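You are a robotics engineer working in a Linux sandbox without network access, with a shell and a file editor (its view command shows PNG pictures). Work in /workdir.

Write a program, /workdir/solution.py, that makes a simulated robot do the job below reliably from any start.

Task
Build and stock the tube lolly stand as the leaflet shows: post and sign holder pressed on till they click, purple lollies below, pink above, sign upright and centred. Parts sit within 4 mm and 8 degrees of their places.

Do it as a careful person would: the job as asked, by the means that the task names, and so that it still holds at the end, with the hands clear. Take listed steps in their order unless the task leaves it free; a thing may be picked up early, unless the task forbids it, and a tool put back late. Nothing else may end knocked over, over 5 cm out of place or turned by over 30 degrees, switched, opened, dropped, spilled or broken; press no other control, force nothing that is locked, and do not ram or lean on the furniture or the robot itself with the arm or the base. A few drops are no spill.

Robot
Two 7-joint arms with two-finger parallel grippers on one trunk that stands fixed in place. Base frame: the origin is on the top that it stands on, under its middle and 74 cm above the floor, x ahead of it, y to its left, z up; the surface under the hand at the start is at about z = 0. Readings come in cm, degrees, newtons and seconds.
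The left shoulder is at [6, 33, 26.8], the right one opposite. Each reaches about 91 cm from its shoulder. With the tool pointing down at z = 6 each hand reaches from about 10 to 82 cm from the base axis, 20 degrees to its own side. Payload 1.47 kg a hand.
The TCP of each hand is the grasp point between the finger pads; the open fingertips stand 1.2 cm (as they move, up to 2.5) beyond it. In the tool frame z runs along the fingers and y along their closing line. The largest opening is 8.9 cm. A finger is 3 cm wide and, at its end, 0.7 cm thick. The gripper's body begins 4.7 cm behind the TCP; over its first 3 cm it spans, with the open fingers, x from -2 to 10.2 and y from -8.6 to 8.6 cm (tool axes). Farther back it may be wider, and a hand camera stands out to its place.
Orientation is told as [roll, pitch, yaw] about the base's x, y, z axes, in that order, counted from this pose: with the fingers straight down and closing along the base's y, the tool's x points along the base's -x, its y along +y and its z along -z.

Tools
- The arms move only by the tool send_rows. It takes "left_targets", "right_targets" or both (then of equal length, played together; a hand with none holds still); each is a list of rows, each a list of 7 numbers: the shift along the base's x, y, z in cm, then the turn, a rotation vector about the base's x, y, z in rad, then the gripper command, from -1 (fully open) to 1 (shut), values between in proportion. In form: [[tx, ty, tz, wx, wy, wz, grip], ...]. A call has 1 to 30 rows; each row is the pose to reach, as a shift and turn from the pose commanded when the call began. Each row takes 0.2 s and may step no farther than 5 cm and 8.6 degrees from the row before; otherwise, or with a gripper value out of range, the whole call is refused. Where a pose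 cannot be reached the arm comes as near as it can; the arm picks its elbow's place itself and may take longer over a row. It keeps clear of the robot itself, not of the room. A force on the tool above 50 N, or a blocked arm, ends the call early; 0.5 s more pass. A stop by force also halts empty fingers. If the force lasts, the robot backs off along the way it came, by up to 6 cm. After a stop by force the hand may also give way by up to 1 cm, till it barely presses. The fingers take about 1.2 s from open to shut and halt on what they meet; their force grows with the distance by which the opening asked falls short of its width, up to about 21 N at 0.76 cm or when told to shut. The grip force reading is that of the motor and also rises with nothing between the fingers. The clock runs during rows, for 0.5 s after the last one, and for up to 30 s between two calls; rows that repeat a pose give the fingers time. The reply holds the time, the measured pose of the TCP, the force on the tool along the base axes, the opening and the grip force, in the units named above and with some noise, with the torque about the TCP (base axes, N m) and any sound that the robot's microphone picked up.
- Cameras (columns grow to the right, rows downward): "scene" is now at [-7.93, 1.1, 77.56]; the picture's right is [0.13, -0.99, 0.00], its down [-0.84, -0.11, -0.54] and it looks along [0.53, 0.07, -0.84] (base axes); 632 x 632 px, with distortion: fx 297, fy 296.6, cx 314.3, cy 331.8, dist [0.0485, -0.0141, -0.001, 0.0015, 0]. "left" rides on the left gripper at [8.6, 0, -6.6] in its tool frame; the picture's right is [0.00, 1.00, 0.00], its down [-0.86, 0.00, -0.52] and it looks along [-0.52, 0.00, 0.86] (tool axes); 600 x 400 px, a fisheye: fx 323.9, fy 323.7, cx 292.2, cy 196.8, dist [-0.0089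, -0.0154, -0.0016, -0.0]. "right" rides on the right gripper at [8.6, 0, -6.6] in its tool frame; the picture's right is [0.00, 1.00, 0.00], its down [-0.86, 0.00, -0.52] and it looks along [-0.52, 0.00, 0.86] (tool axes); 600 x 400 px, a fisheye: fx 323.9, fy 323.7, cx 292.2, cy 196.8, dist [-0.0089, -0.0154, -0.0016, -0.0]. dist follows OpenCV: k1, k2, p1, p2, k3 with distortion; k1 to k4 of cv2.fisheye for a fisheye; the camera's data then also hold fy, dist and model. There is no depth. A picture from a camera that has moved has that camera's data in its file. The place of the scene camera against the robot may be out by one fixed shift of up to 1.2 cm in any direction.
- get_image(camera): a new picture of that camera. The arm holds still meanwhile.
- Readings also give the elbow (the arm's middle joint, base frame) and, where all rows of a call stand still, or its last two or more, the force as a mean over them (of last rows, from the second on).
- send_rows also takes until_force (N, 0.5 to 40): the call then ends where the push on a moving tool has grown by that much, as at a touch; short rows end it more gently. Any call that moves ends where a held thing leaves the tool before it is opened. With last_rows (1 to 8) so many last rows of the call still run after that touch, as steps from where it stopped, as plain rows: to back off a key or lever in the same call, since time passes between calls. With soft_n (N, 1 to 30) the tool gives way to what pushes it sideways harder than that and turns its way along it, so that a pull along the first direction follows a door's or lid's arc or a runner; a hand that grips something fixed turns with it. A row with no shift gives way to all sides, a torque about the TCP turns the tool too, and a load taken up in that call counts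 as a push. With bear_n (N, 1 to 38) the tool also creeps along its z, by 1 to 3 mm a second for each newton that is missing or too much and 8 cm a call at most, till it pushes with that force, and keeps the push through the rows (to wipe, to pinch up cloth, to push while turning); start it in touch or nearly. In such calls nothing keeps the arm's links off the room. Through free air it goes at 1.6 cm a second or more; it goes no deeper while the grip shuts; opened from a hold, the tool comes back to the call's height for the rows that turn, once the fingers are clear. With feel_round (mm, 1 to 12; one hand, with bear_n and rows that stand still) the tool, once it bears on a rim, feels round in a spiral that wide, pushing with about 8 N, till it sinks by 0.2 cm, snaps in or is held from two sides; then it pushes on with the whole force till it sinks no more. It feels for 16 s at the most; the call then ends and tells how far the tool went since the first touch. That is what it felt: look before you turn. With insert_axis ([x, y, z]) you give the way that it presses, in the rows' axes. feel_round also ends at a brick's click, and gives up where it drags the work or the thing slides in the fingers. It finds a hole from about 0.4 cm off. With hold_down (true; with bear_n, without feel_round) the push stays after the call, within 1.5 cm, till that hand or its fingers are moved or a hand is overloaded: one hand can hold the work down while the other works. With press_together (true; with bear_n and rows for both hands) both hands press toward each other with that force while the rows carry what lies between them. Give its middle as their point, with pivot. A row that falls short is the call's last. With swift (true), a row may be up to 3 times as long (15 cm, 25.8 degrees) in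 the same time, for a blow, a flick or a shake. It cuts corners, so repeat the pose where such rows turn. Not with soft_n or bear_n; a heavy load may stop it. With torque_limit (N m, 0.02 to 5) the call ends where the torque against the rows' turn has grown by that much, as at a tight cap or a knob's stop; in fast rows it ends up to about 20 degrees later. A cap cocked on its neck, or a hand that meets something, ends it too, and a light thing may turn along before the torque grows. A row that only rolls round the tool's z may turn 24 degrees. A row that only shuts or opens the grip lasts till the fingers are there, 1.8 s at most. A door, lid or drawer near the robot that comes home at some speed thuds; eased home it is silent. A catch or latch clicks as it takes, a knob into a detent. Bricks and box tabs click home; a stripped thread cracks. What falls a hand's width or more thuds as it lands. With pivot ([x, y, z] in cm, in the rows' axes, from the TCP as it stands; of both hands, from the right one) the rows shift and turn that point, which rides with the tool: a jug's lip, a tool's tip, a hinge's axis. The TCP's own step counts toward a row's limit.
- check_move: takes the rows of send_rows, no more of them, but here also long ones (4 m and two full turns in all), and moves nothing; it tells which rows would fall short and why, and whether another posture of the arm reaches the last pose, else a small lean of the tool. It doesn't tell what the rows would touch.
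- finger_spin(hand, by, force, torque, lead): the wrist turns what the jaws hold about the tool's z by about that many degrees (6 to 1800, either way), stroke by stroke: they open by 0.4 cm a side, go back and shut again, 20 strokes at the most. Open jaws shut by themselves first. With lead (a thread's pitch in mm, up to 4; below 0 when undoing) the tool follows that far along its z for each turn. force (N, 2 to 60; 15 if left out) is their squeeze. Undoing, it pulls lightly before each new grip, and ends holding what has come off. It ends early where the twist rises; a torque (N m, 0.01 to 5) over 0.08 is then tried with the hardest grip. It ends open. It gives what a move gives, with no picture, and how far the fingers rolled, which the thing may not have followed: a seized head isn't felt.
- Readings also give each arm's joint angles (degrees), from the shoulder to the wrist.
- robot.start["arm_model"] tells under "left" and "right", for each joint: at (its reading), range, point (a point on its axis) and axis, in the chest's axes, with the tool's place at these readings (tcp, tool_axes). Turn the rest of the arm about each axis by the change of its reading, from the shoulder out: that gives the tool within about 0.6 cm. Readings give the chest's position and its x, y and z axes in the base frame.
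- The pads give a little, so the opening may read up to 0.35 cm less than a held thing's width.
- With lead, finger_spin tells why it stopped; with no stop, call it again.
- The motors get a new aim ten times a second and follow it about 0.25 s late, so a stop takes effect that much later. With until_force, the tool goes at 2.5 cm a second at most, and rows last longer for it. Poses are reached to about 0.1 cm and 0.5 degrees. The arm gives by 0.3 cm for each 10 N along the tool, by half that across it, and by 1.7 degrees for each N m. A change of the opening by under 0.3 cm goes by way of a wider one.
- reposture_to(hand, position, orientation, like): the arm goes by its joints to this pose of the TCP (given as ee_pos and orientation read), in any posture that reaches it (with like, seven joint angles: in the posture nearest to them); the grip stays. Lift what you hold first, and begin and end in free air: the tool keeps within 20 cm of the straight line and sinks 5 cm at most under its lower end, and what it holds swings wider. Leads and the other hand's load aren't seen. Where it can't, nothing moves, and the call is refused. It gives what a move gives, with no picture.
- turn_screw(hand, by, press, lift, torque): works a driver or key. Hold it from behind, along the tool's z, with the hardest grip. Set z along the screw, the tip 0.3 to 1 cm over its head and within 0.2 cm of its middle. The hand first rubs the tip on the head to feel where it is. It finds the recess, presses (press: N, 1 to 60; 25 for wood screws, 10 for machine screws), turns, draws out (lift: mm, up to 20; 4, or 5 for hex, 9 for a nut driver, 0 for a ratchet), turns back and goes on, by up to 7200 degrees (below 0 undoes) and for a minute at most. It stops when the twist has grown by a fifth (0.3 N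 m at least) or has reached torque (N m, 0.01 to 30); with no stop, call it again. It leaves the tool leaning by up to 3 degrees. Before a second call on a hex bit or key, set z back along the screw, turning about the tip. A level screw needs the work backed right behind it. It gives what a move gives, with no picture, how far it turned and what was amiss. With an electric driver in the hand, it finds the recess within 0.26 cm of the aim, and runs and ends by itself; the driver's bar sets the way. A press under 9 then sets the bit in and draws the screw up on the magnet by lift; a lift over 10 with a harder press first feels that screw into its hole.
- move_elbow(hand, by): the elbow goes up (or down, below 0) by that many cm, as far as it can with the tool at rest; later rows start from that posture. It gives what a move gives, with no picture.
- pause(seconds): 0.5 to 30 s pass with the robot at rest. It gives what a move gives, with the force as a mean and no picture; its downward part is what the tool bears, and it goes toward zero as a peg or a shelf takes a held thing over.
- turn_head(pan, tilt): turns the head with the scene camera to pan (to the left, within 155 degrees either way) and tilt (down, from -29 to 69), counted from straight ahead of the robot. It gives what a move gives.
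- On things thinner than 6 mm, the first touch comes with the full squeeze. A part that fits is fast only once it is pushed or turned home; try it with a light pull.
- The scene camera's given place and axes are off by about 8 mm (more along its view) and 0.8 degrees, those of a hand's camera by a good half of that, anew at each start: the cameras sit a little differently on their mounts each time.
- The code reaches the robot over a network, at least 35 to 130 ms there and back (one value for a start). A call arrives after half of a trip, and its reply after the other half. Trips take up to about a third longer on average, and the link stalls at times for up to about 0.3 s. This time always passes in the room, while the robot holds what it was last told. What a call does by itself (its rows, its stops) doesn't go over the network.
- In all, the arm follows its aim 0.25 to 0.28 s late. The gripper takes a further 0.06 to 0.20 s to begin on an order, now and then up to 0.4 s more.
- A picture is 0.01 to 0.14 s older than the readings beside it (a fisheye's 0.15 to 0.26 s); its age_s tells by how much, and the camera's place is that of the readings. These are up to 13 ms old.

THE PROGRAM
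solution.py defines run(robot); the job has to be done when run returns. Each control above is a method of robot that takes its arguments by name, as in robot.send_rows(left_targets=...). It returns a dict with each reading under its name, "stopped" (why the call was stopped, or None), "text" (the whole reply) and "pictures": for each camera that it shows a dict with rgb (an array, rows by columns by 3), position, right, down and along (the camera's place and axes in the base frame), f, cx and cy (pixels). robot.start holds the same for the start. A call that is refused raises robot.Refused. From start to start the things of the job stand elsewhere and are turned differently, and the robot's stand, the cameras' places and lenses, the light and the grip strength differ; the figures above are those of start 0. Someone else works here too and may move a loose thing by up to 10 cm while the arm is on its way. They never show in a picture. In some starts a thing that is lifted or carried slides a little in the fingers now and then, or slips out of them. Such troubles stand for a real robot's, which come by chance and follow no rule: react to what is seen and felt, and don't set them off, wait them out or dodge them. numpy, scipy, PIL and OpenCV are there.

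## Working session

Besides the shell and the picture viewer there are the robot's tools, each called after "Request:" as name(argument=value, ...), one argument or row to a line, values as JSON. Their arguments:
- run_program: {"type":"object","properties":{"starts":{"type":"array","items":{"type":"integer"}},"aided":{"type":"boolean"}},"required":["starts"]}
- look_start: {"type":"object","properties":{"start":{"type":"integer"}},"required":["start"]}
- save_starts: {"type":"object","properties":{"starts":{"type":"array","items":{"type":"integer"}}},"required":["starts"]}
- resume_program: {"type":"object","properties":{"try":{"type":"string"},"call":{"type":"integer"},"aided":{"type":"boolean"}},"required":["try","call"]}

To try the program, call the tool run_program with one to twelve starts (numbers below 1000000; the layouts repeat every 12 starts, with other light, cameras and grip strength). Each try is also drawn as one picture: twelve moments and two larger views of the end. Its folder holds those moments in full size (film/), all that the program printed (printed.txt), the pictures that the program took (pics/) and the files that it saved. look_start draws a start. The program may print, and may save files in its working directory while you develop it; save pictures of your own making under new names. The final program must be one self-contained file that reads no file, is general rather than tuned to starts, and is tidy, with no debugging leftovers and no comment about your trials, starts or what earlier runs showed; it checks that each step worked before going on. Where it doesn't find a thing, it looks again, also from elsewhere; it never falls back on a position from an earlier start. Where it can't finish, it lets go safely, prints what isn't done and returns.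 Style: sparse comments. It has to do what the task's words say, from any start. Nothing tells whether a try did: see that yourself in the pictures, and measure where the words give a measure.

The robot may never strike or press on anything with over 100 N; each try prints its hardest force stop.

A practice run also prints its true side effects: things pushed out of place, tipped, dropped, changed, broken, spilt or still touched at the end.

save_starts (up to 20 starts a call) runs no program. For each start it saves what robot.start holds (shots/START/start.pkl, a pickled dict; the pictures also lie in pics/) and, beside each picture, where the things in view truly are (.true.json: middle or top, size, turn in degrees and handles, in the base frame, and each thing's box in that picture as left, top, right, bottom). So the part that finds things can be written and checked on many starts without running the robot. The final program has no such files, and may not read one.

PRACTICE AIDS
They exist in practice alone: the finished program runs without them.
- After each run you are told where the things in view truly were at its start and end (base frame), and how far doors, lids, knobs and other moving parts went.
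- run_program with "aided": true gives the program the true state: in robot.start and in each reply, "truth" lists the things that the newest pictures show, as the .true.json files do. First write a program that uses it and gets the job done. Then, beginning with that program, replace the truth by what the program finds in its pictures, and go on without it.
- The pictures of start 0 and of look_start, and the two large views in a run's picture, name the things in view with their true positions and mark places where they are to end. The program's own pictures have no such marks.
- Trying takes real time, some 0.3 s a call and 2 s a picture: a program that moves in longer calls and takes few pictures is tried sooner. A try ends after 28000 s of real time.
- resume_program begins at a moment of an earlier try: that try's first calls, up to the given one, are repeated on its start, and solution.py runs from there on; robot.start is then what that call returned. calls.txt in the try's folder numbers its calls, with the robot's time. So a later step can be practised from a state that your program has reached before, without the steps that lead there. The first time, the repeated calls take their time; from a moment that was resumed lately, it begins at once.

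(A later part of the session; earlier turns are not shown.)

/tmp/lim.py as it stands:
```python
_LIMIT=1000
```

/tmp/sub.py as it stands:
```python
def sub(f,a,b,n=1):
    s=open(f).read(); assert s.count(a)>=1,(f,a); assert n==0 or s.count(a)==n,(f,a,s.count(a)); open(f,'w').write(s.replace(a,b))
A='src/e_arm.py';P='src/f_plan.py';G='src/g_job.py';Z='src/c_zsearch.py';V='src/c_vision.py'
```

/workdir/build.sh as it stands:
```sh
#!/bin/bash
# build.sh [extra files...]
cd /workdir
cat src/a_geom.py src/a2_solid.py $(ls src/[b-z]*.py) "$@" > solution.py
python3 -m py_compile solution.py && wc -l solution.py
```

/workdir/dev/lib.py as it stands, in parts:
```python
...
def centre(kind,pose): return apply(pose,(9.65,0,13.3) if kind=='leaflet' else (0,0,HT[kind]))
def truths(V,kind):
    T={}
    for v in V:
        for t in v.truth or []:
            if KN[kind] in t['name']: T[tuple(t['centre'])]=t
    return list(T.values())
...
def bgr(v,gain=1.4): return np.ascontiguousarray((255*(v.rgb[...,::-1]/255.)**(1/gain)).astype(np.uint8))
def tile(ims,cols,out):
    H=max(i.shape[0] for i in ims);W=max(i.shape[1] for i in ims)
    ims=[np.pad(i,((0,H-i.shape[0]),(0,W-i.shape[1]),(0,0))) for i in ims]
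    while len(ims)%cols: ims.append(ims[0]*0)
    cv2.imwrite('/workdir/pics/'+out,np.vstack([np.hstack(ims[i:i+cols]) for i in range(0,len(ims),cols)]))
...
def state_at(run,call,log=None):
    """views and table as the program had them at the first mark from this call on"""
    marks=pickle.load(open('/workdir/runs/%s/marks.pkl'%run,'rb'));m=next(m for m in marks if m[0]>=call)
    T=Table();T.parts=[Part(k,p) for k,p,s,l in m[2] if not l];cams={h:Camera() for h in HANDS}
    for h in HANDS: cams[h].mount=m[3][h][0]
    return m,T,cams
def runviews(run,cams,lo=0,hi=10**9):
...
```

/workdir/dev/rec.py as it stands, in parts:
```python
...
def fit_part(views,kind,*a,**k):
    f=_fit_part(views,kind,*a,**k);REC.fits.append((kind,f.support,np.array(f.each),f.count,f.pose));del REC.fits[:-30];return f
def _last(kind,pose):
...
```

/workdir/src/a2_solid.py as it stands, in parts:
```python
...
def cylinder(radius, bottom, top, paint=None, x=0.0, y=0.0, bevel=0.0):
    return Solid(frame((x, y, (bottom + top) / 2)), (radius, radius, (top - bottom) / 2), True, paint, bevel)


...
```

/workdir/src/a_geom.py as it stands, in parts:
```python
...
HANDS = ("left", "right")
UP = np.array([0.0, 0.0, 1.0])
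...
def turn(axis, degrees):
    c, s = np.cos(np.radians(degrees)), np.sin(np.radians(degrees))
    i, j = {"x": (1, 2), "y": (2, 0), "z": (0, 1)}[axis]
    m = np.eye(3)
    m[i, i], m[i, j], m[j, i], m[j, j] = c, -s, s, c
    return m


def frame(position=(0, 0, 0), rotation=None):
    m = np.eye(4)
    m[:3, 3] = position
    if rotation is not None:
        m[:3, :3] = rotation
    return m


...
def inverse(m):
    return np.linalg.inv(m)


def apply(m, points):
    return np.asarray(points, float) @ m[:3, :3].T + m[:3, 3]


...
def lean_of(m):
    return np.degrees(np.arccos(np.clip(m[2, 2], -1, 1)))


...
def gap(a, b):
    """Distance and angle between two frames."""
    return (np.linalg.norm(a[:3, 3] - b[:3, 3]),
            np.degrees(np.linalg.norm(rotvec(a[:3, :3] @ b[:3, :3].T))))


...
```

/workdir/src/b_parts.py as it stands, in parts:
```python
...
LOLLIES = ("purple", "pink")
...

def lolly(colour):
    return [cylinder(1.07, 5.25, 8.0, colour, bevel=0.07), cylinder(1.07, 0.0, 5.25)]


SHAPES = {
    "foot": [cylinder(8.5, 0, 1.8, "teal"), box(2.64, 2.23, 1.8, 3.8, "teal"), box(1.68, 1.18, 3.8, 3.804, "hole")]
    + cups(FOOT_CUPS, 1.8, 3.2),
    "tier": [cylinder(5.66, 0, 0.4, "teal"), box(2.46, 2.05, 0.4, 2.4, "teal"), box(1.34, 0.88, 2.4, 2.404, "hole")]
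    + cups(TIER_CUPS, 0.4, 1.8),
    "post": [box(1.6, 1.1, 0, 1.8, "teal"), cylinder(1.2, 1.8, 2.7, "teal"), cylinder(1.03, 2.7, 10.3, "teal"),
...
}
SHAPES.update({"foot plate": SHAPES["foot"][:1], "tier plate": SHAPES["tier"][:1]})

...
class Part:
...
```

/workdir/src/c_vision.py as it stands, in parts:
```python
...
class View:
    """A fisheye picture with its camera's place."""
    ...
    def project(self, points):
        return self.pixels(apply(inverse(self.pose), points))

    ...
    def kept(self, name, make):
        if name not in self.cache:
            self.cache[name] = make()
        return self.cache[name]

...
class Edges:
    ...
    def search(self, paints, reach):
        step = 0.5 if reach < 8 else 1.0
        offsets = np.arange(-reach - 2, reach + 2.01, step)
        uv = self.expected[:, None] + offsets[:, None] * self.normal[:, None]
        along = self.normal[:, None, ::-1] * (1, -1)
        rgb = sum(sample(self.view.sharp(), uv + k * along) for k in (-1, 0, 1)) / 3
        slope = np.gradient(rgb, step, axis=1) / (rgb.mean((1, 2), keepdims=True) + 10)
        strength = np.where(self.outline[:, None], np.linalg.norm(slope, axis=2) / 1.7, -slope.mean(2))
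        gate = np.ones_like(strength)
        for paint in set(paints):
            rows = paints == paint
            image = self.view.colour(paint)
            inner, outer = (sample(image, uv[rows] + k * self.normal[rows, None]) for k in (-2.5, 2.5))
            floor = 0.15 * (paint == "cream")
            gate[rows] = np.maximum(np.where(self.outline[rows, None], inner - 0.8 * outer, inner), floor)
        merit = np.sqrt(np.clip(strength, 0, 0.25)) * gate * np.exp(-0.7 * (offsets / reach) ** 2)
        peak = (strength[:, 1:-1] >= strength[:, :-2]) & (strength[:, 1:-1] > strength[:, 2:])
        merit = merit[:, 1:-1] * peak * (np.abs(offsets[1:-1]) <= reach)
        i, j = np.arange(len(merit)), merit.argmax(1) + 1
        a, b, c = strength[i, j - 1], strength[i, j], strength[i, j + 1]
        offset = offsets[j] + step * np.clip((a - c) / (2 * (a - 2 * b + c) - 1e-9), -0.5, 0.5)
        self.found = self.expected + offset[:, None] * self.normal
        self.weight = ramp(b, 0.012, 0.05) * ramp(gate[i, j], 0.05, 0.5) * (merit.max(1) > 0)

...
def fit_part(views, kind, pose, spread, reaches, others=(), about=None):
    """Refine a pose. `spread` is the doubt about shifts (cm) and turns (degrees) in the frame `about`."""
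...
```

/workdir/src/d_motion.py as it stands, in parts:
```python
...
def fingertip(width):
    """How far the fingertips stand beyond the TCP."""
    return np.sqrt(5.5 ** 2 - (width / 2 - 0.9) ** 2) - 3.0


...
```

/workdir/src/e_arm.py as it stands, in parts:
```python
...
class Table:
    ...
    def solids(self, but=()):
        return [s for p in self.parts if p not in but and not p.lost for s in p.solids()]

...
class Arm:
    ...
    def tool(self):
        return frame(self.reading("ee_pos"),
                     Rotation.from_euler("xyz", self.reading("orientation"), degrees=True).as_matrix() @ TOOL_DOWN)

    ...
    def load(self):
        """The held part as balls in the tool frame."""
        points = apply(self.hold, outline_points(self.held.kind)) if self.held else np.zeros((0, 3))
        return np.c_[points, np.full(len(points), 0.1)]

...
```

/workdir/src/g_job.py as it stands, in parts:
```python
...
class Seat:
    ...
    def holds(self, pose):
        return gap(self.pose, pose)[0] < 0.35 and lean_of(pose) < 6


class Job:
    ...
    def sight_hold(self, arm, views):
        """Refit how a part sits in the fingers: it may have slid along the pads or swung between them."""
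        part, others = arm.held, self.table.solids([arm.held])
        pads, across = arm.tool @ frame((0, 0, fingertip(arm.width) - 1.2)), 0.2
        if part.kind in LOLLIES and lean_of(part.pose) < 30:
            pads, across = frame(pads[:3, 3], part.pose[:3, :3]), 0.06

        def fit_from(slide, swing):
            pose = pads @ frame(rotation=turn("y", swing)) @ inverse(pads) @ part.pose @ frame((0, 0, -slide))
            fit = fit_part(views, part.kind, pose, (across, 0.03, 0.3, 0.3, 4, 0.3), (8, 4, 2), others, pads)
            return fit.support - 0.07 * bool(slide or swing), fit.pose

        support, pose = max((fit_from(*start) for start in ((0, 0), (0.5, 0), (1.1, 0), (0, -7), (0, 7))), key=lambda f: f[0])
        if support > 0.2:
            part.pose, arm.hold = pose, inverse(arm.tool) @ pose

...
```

```bash
cd /workdir && cat > dev/mk_holds.py <<'E'
exec(open('/workdir/dev/lib.py').read())
import sys
out=[]
for run in sys.argv[2:]:
    marks=pickle.load(open('/workdir/runs/%s/marks.pkl'%run,'rb'));m0,T0,cams=state_at(run,0)
    V=runviews(run,cams,m0[0],10**9)
    for a,b in zip(marks,marks[1:]):
        if a[1]=='picked' and b[1]=='hold':
            hs=[h for h in HANDS if b[3][h][1] and a[3][h][1] and b[3][h][1][0] in LOLLIES]
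            if not hs: continue
            h=hs[0];kind,hold=a[3][h][1];W=[v for v in V if b[0]-1<=v.call<=b[0]]
            own=[v for v in W if v.hand==h][0];pose=own.tool@hold
            parts=[Part(k,p) for k,p,s,l in b[2] if not l];me=min((p for p in parts if p.kind==kind),key=lambda p:gap(p.pose,pose)[0]);parts.remove(me)
            Tr=truths(W,kind);c=centre(kind,pose)
            if not Tr: continue
            t=min(Tr,key=lambda t:np.linalg.norm(c-t['centre']))
            for v in W: v.cache={}
            out.append(dict(run=run,call=b[0],kind=kind,pose=pose,tool=own.tool,width=own.state[h+'_width'],views=W,parts=[(p.kind,p.pose) for p in parts],truth=t))
pickle.dump(out,open(sys.argv[1],'wb'));print(len(out))
E
python3 dev/mk_holds.py /tmp/holds.pkl 020_start1{2,3,4,5,7,8,9} 020_start2{0,1,2,3} 021_start2{5,6,8} 023_start{25,31}; ls -la /tmp/holds.pkl
cat > dev/t_holds.py <<'E'
exec(open('/workdir/dev/lib.py').read())
D=pickle.load(open('/tmp/holds.pkl','rb'))
def variant(d,across,sw,starts,pen=0.07,own=True):
    part=d['pose'];others=[s for k,p in d['parts'] for s in Part(k,p).solids()]
    pads=d['tool']@frame((0,0,fingertip(d['width'])-1.2))
    if own: pads=frame(pads[:3,3],part[:3,:3])
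    def fit_from(slide,swing):
        pose = pads @ frame(rotation=turn("y", swing)) @ inverse(pads) @ part @ frame((0, 0, -slide))
        fit = fit_part(d['views'], d['kind'], pose, (across, 0.03, 0.3, 0.3, sw, 0.3), (8, 4, 2), others, pads)
        return fit.support - pen * bool(slide or swing), fit.pose, fit
    s,p,f=max((fit_from(*s) for s in starts),key=lambda f:f[0]);d['each']=f.each
    return p if s>.2 else part
S5=((0, 0), (0.5, 0), (1.1, 0), (0, -7), (0, 7));S7=S5+((0,-3.5),(0,3.5))
VAR={'none':lambda d:d['pose'],'old':lambda d:variant(d,.2,4,S5,own=False),'now':lambda d:variant(d,.06,4,S5),'.06,1':lambda d:variant(d,.06,1,S7),'.15,.7':lambda d:variant(d,.15,.7,S7),'.06,.4':lambda d:variant(d,.06,.4,S7)}
import sys
R=[]
for d in D[int(sys.argv[1])::2]:
    row=[]
    for n,f in VAR.items():
        p=f(d);row.append(np.r_[p[:3,3]-(np.array(d['truth']['centre'])-4*UP)])
    R.append((d['run'],d['call'],d['truth']['tilt'],min(d['each']) if len(d['each'])>1 else 0,np.array(row)))
    for v in d['views']: v.cache={}
pickle.dump((list(VAR),R),open('/tmp/hr%s.pkl'%sys.argv[1],'wb'))
E
(timeout 500 python3 dev/t_holds.py 0 & timeout 500 python3 dev/t_holds.py 1; wait); cat > dev/t_holds2.py <<'E'
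import pickle,numpy as np
np.set_printoptions(precision=2,suppress=True,linewidth=170)
N,R=pickle.load(open('/tmp/hr0.pkl','rb'));R+=pickle.load(open('/tmp/hr1.pkl','rb'))[1]
print(N)
for name,sel in (('witness',lambda r:r[3]>.2 and r[2]<1.5),('blind',lambda r:r[3]<=.2 and r[2]<1.5)):
    E=np.array([r[4] for r in R if sel(r)]);xy=np.linalg.norm(E[...,:2],axis=2);print(name,len(E),'mean',xy.mean(0),'max',xy.max(0),'z',np.abs(E[...,2]).max(0))
for r in R:
    if r[2]>=1.5 or abs(r[4][0,2])>.3: print(r[0],r[1],'tilt',r[2],'%.2f'%r[3],np.linalg.norm(r[4][:,:2],axis=1),r[4][:,2])
E
python3 dev/t_holds2.py
```

```text
122
-rw-r--r-- 1 agent agent 174931193 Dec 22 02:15 /tmp/holds.pkl
['none', 'old', 'now', '.06,1', '.15,.7', '.06,.4']
witness 53 mean [0.07 0.12 0.13 0.11 0.1  0.1 ] max [0.17 0.33 0.84 0.77 0.21 0.77] z [0.33 0.24 0.17 0.17 0.24 0.17]
blind 67 mean [0.07 0.22 0.21 0.15 0.17 0.13] max [0.2  0.84 0.63 0.76 0.7  0.77] z [0.34 0.38 0.26 0.26 0.37 0.27]
020_start20 348 tilt 0 0.13 [0.11 0.84 0.36 0.71 0.7  0.35] [ 0.34  0.07 -0.06 -0.01 -0.   -0.07]
020_start21 140 tilt 1 0.39 [0.15 0.07 0.08 0.05 0.06 0.07] [ 0.33 -0.02 -0.03 -0.03 -0.06 -0.04]
020_start19 129 tilt 6 0.34 [0.11 0.49 0.53 0.51 0.49 0.6 ] [-0.08  0.05 -0.07 -0.09  0.06 -0.09]
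020_start20 226 tilt 2 0.62 [0.08 0.11 0.11 0.1  0.09 0.08] [0.14 0.02 0.02 0.01 0.02 0.01]
```

```bash
cd /workdir && cat > /tmp/h4.py <<'E'
exec(open('/workdir/dev/lib.py').read())
D=pickle.load(open('/tmp/holds.pkl','rb'));N,R=pickle.load(open('/tmp/hr0.pkl','rb'));R+=pickle.load(open('/tmp/hr1.pkl','rb'))[1]
blind={(r[0],r[1]) for r in R if r[3]<=.2};ims=[]
B=[d for d in D if (d['run'],d['call']) in blind and len(d['views'])>1];print(len(B),sum(d['kind']=='pink' for d in B))
for d in B[::4][:15]:
    v=[v for v in d['views'] if gap(v.tool,d['tool'])[0]>1][0];c=v.project(apply(d['pose'],(0,0,3)));s=2.2
    M=np.array([[-s,0,130+s*c[0]],[0,-s,150+s*c[1]]]);im=cv2.warpAffine(bgr(v),M,(260,300),flags=cv2.INTER_CUBIC)
    for p in v.project(apply(d['pose'],[(0,0,0),(0,0,5.25)])): cv2.circle(im,tuple(int(x) for x in M@np.r_[p,1]),2,(0,0,255),-1)
    ims.append(im)
tile(ims,5,'h.png')
E
python3 /tmp/h4.py
```

```text
58 32
```

View /workdir/pics/h.png

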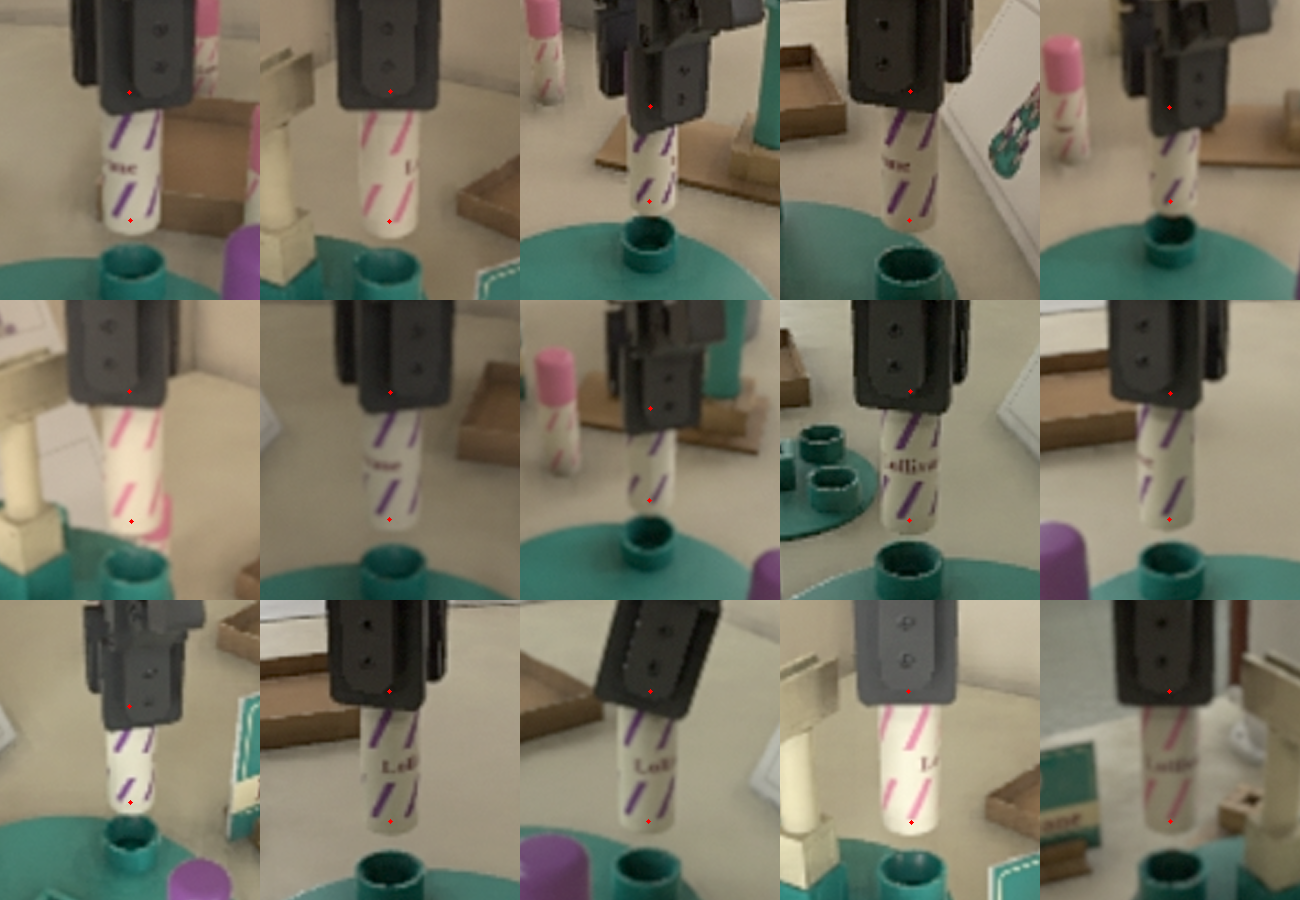

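```bash
cd /workdir && python3 - <<'E'
exec(open('/tmp/sub.py').read())
sub(V,'''            floor = 0.15 * (paint == "cream")
''','''            floor = {"cream": 0.15, "wrapper": 0.4}.get(paint, 0)
''')
s=open('dev/t_holds.py').read()
s=s.replace("def variant(d,across,sw,starts,pen=0.07,own=True):","""for c in LOLLIES: SHAPES[c+' held']=[SHAPES[c][0],cylinder(1.07,0,5.25,'wrapper')]
_col=View.colour
View.colour=lambda s,p:s.kept('zero',lambda:np.zeros(s.size[::-1],np.float32)) if p=='wrapper' else _col(s,p)
def variant(d,across,sw,starts,pen=0.07,own=True,suffix=' held'):""").replace("d['kind'], pose","d['kind']+suffix, pose")
i=s.index('VAR=');j=s.index('import sys')
s=s[:i]+"VAR={'none':lambda d:d['pose'],'old':lambda d:variant(d,.2,4,S5,own=False),'.06,4':lambda d:variant(d,.06,4,S5),'.15,2':lambda d:variant(d,.15,2,S5),'.15,1':lambda d:variant(d,.15,1,S5),'.15,2,.12':lambda d:variant(d,.15,2,S5,.12)}\n"+s[j:]
open('dev/t_holds.py','w').write(s)
E
(timeout 500 python3 dev/t_holds.py 0 & timeout 500 python3 dev/t_holds.py 1; wait); python3 dev/t_holds2.py
```

```text
['none', 'old', '.06,4', '.15,2', '.15,1', '.15,2,.12']
witness 111 mean [0.07 0.09 0.09 0.09 0.09 0.09] max [0.2  0.45 0.57 0.41 0.32 0.41] z [0.34 0.22 0.21 0.21 0.2  0.21]
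blind 9 mean [0.08 0.2  0.14 0.18 0.18 0.18] max [0.14 0.31 0.19 0.27 0.27 0.27] z [0.06 0.21 0.08 0.19 0.19 0.19]
020_start20 348 tilt 0 0.40 [0.11 0.08 0.08 0.07 0.06 0.07] [0.34 0.05 0.06 0.04 0.04 0.04]
020_start21 140 tilt 1 0.49 [0.15 0.06 0.06 0.06 0.06 0.06] [ 0.33 -0.08 -0.03 -0.09 -0.08 -0.09]
020_start19 129 tilt 6 0.46 [0.11 0.5  0.52 0.51 0.52 0.27] [-0.08  0.02 -0.08 -0.   -0.   -0.41]
020_start20 226 tilt 2 0.39 [0.08 0.18 0.17 0.16 0.14 0.16] [0.14 0.06 0.06 0.06 0.05 0.06]
```

```bash
cd /workdir && python3 - <<'E'
import pickle,numpy as np
np.set_printoptions(precision=2,suppress=True,linewidth=170)
N,R=pickle.load(open('/tmp/hr0.pkl','rb'));R+=pickle.load(open('/tmp/hr1.pkl','rb'))[1]
R.sort(key=lambda r:-np.linalg.norm(r[4][1:,:2],axis=1).max())
for r in R[:12]: print(r[0],r[1],'tilt',r[2],'%.2f'%r[3],np.linalg.norm(r[4][:,:2],axis=1),r[4][:,2])
print(np.percentile([r[3] for r in R],[10,20,30,50,80]))
E
```

```text
020_start22 318 tilt 0 0.47 [0.04 0.45 0.57 0.41 0.32 0.41] [ 0.   -0.2  -0.04 -0.19 -0.2  -0.19]
020_start19 129 tilt 6 0.46 [0.11 0.5  0.52 0.51 0.52 0.27] [-0.08  0.02 -0.08 -0.   -0.   -0.41]
023_start31 182 tilt 1 0.00 [0.09 0.31 0.19 0.25 0.25 0.25] [-0.05 -0.12 -0.   -0.08 -0.09 -0.08]
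020_start14 289 tilt 1 0.50 [0.05 0.3  0.13 0.23 0.18 0.23] [ 0.02 -0.15  0.08 -0.09 -0.09 -0.09]
020_start14 168 tilt 0 0.00 [0.14 0.3  0.12 0.27 0.27 0.27] [ 0.02 -0.11  0.08 -0.09 -0.09 -0.09]
021_start26 164 tilt 1 0.00 [0.12 0.23 0.11 0.22 0.22 0.22] [-0.03 -0.21 -0.06 -0.19 -0.19 -0.19]
021_start26 286 tilt 0 0.54 [0.04 0.22 0.16 0.17 0.18 0.17] [-0.03 -0.19 -0.05 -0.14 -0.19 -0.14]
023_start25 134 tilt 0 0.00 [0.04 0.22 0.15 0.2  0.2  0.2 ] [ 0.   -0.07 -0.03 -0.06 -0.06 -0.06]
023_start31 343 tilt 1 0.52 [0.08 0.2  0.21 0.2  0.18 0.2 ] [-0.01 -0.1  -0.02 -0.09 -0.11 -0.09]
020_start17 176 tilt 0 0.56 [0.04 0.21 0.2  0.21 0.21 0.21] [-0.02 -0.14 -0.06 -0.13 -0.13 -0.13]
021_start25 133 tilt 0 0.00 [0.04 0.21 0.16 0.2  0.19 0.2 ] [ 0.06 -0.01  0.01 -0.01 -0.01 -0.01]
021_start25 112 tilt 0 0.00 [0.09 0.18 0.16 0.17 0.17 0.17] [-0.03 -0.1  -0.08 -0.1  -0.1  -0.1 ]
[0.37 0.44 0.49 0.54 0.6 ]
```

```bash
cd /workdir && python3 - <<'E'
exec(open('/tmp/sub.py').read())
sub(V,'''            floor = {"cream": 0.15, "wrapper": 0.4}.get(paint, 0)
''','''            floor = 0.15 * (paint == "cream")
''')
sub(V,'''        for paint in set(paints):
''','''        for paint in set(paints) - {"any"}:
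''')
sub('src/b_parts.py','''def lolly(colour):
    return [cylinder(1.07, 5.25, 8.0, colour, bevel=0.07), cylinder(1.07, 0.0, 5.25)]''','''def lolly(colour, wrapper=None):
    return [cylinder(1.07, 5.25, 8.0, colour, bevel=0.07), cylinder(1.07, 0.0, 5.25, wrapper)]''')
sub('src/b_parts.py','''SHAPES.update({"foot plate": SHAPES["foot"][:1], "tier plate": SHAPES["tier"][:1]})''','''SHAPES |= {kind + " plate": SHAPES[kind][:1] for kind in ("foot", "tier")} | {"held " + kind: lolly(kind, "any") for kind in LOLLIES}''')
sub(G,'''        pads, across = arm.tool @ frame((0, 0, fingertip(arm.width) - 1.2)), 0.2
        if part.kind in LOLLIES and lean_of(part.pose) < 30:
            pads, across = frame(pads[:3, 3], part.pose[:3, :3]), 0.06
''','''        pads, kind, doubt = arm.tool @ frame((0, 0, fingertip(arm.width) - 1.2)), part.kind, (0.2, 0.03, 0.3, 0.3, 4, 0.3)
        if kind in LOLLIES and lean_of(part.pose) < 30:
            pads, kind, doubt = frame(pads[:3, 3], part.pose[:3, :3]), "held " + kind, (0.08, 0.03, 0.3, 0.3, 1.5, 0.3)
''')
sub(G,'''fit_part(views, part.kind, pose, (across, 0.03, 0.3, 0.3, 4, 0.3), (8, 4, 2), others, pads)''','''fit_part(views, kind, pose, doubt, (8, 4, 2), others, pads)''')
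s=open('dev/t_holds.py').read()
i=s.index('for c in LOLLIES');j=s.index('def variant')
s=s[:i]+s[j:]
s=s.replace("d['kind']+suffix","'held '+d['kind']")
i=s.index('VAR=');j=s.index('import sys')
s=s[:i]+"VAR={'none':lambda d:d['pose'],'.08,1.5':lambda d:variant(d,.08,1.5,S5),'.08,1':lambda d:variant(d,.08,1,S5)}\n"+s[j:]
open('dev/t_holds.py','w').write(s)
s=open('dev/rec.py').read()
s=s.replace("REC.fits.append((kind,","REC.fits.append((kind.replace('held ',''),")
open('dev/rec.py','w').write(s)
E
(timeout 500 python3 dev/t_holds.py 0 & timeout 500 python3 dev/t_holds.py 1; wait); python3 dev/t_holds2.py
```

```text
['none', '.08,1.5', '.08,1']
witness 111 mean [0.07 0.08 0.08] max [0.2  0.33 0.22] z [0.34 0.18 0.18]
blind 9 mean [0.08 0.14 0.13] max [0.14 0.19 0.17] z [0.06 0.09 0.09]
020_start20 348 tilt 0 0.53 [0.11 0.07 0.07] [0.34 0.05 0.05]
020_start21 140 tilt 1 0.59 [0.15 0.05 0.05] [ 0.33 -0.05 -0.05]
020_start19 129 tilt 6 0.69 [0.11 0.52 0.52] [-0.08 -0.02 -0.02]
020_start20 226 tilt 2 0.51 [0.08 0.15 0.14] [0.14 0.06 0.06]
```

```bash
cd /workdir && sed -i 's/(0.08, 0.03, 0.3, 0.3, 1.5, 0.3)/(0.08, 0.03, 0.3, 0.3, 1.2, 0.3)/' src/g_job.py && ./build.sh dev/rec.py /tmp/lim.py && python3 -m pyflakes solution.py 2>&1 | head
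```

```text
1876 solution.py
python3.13: No module named pyflakes
```

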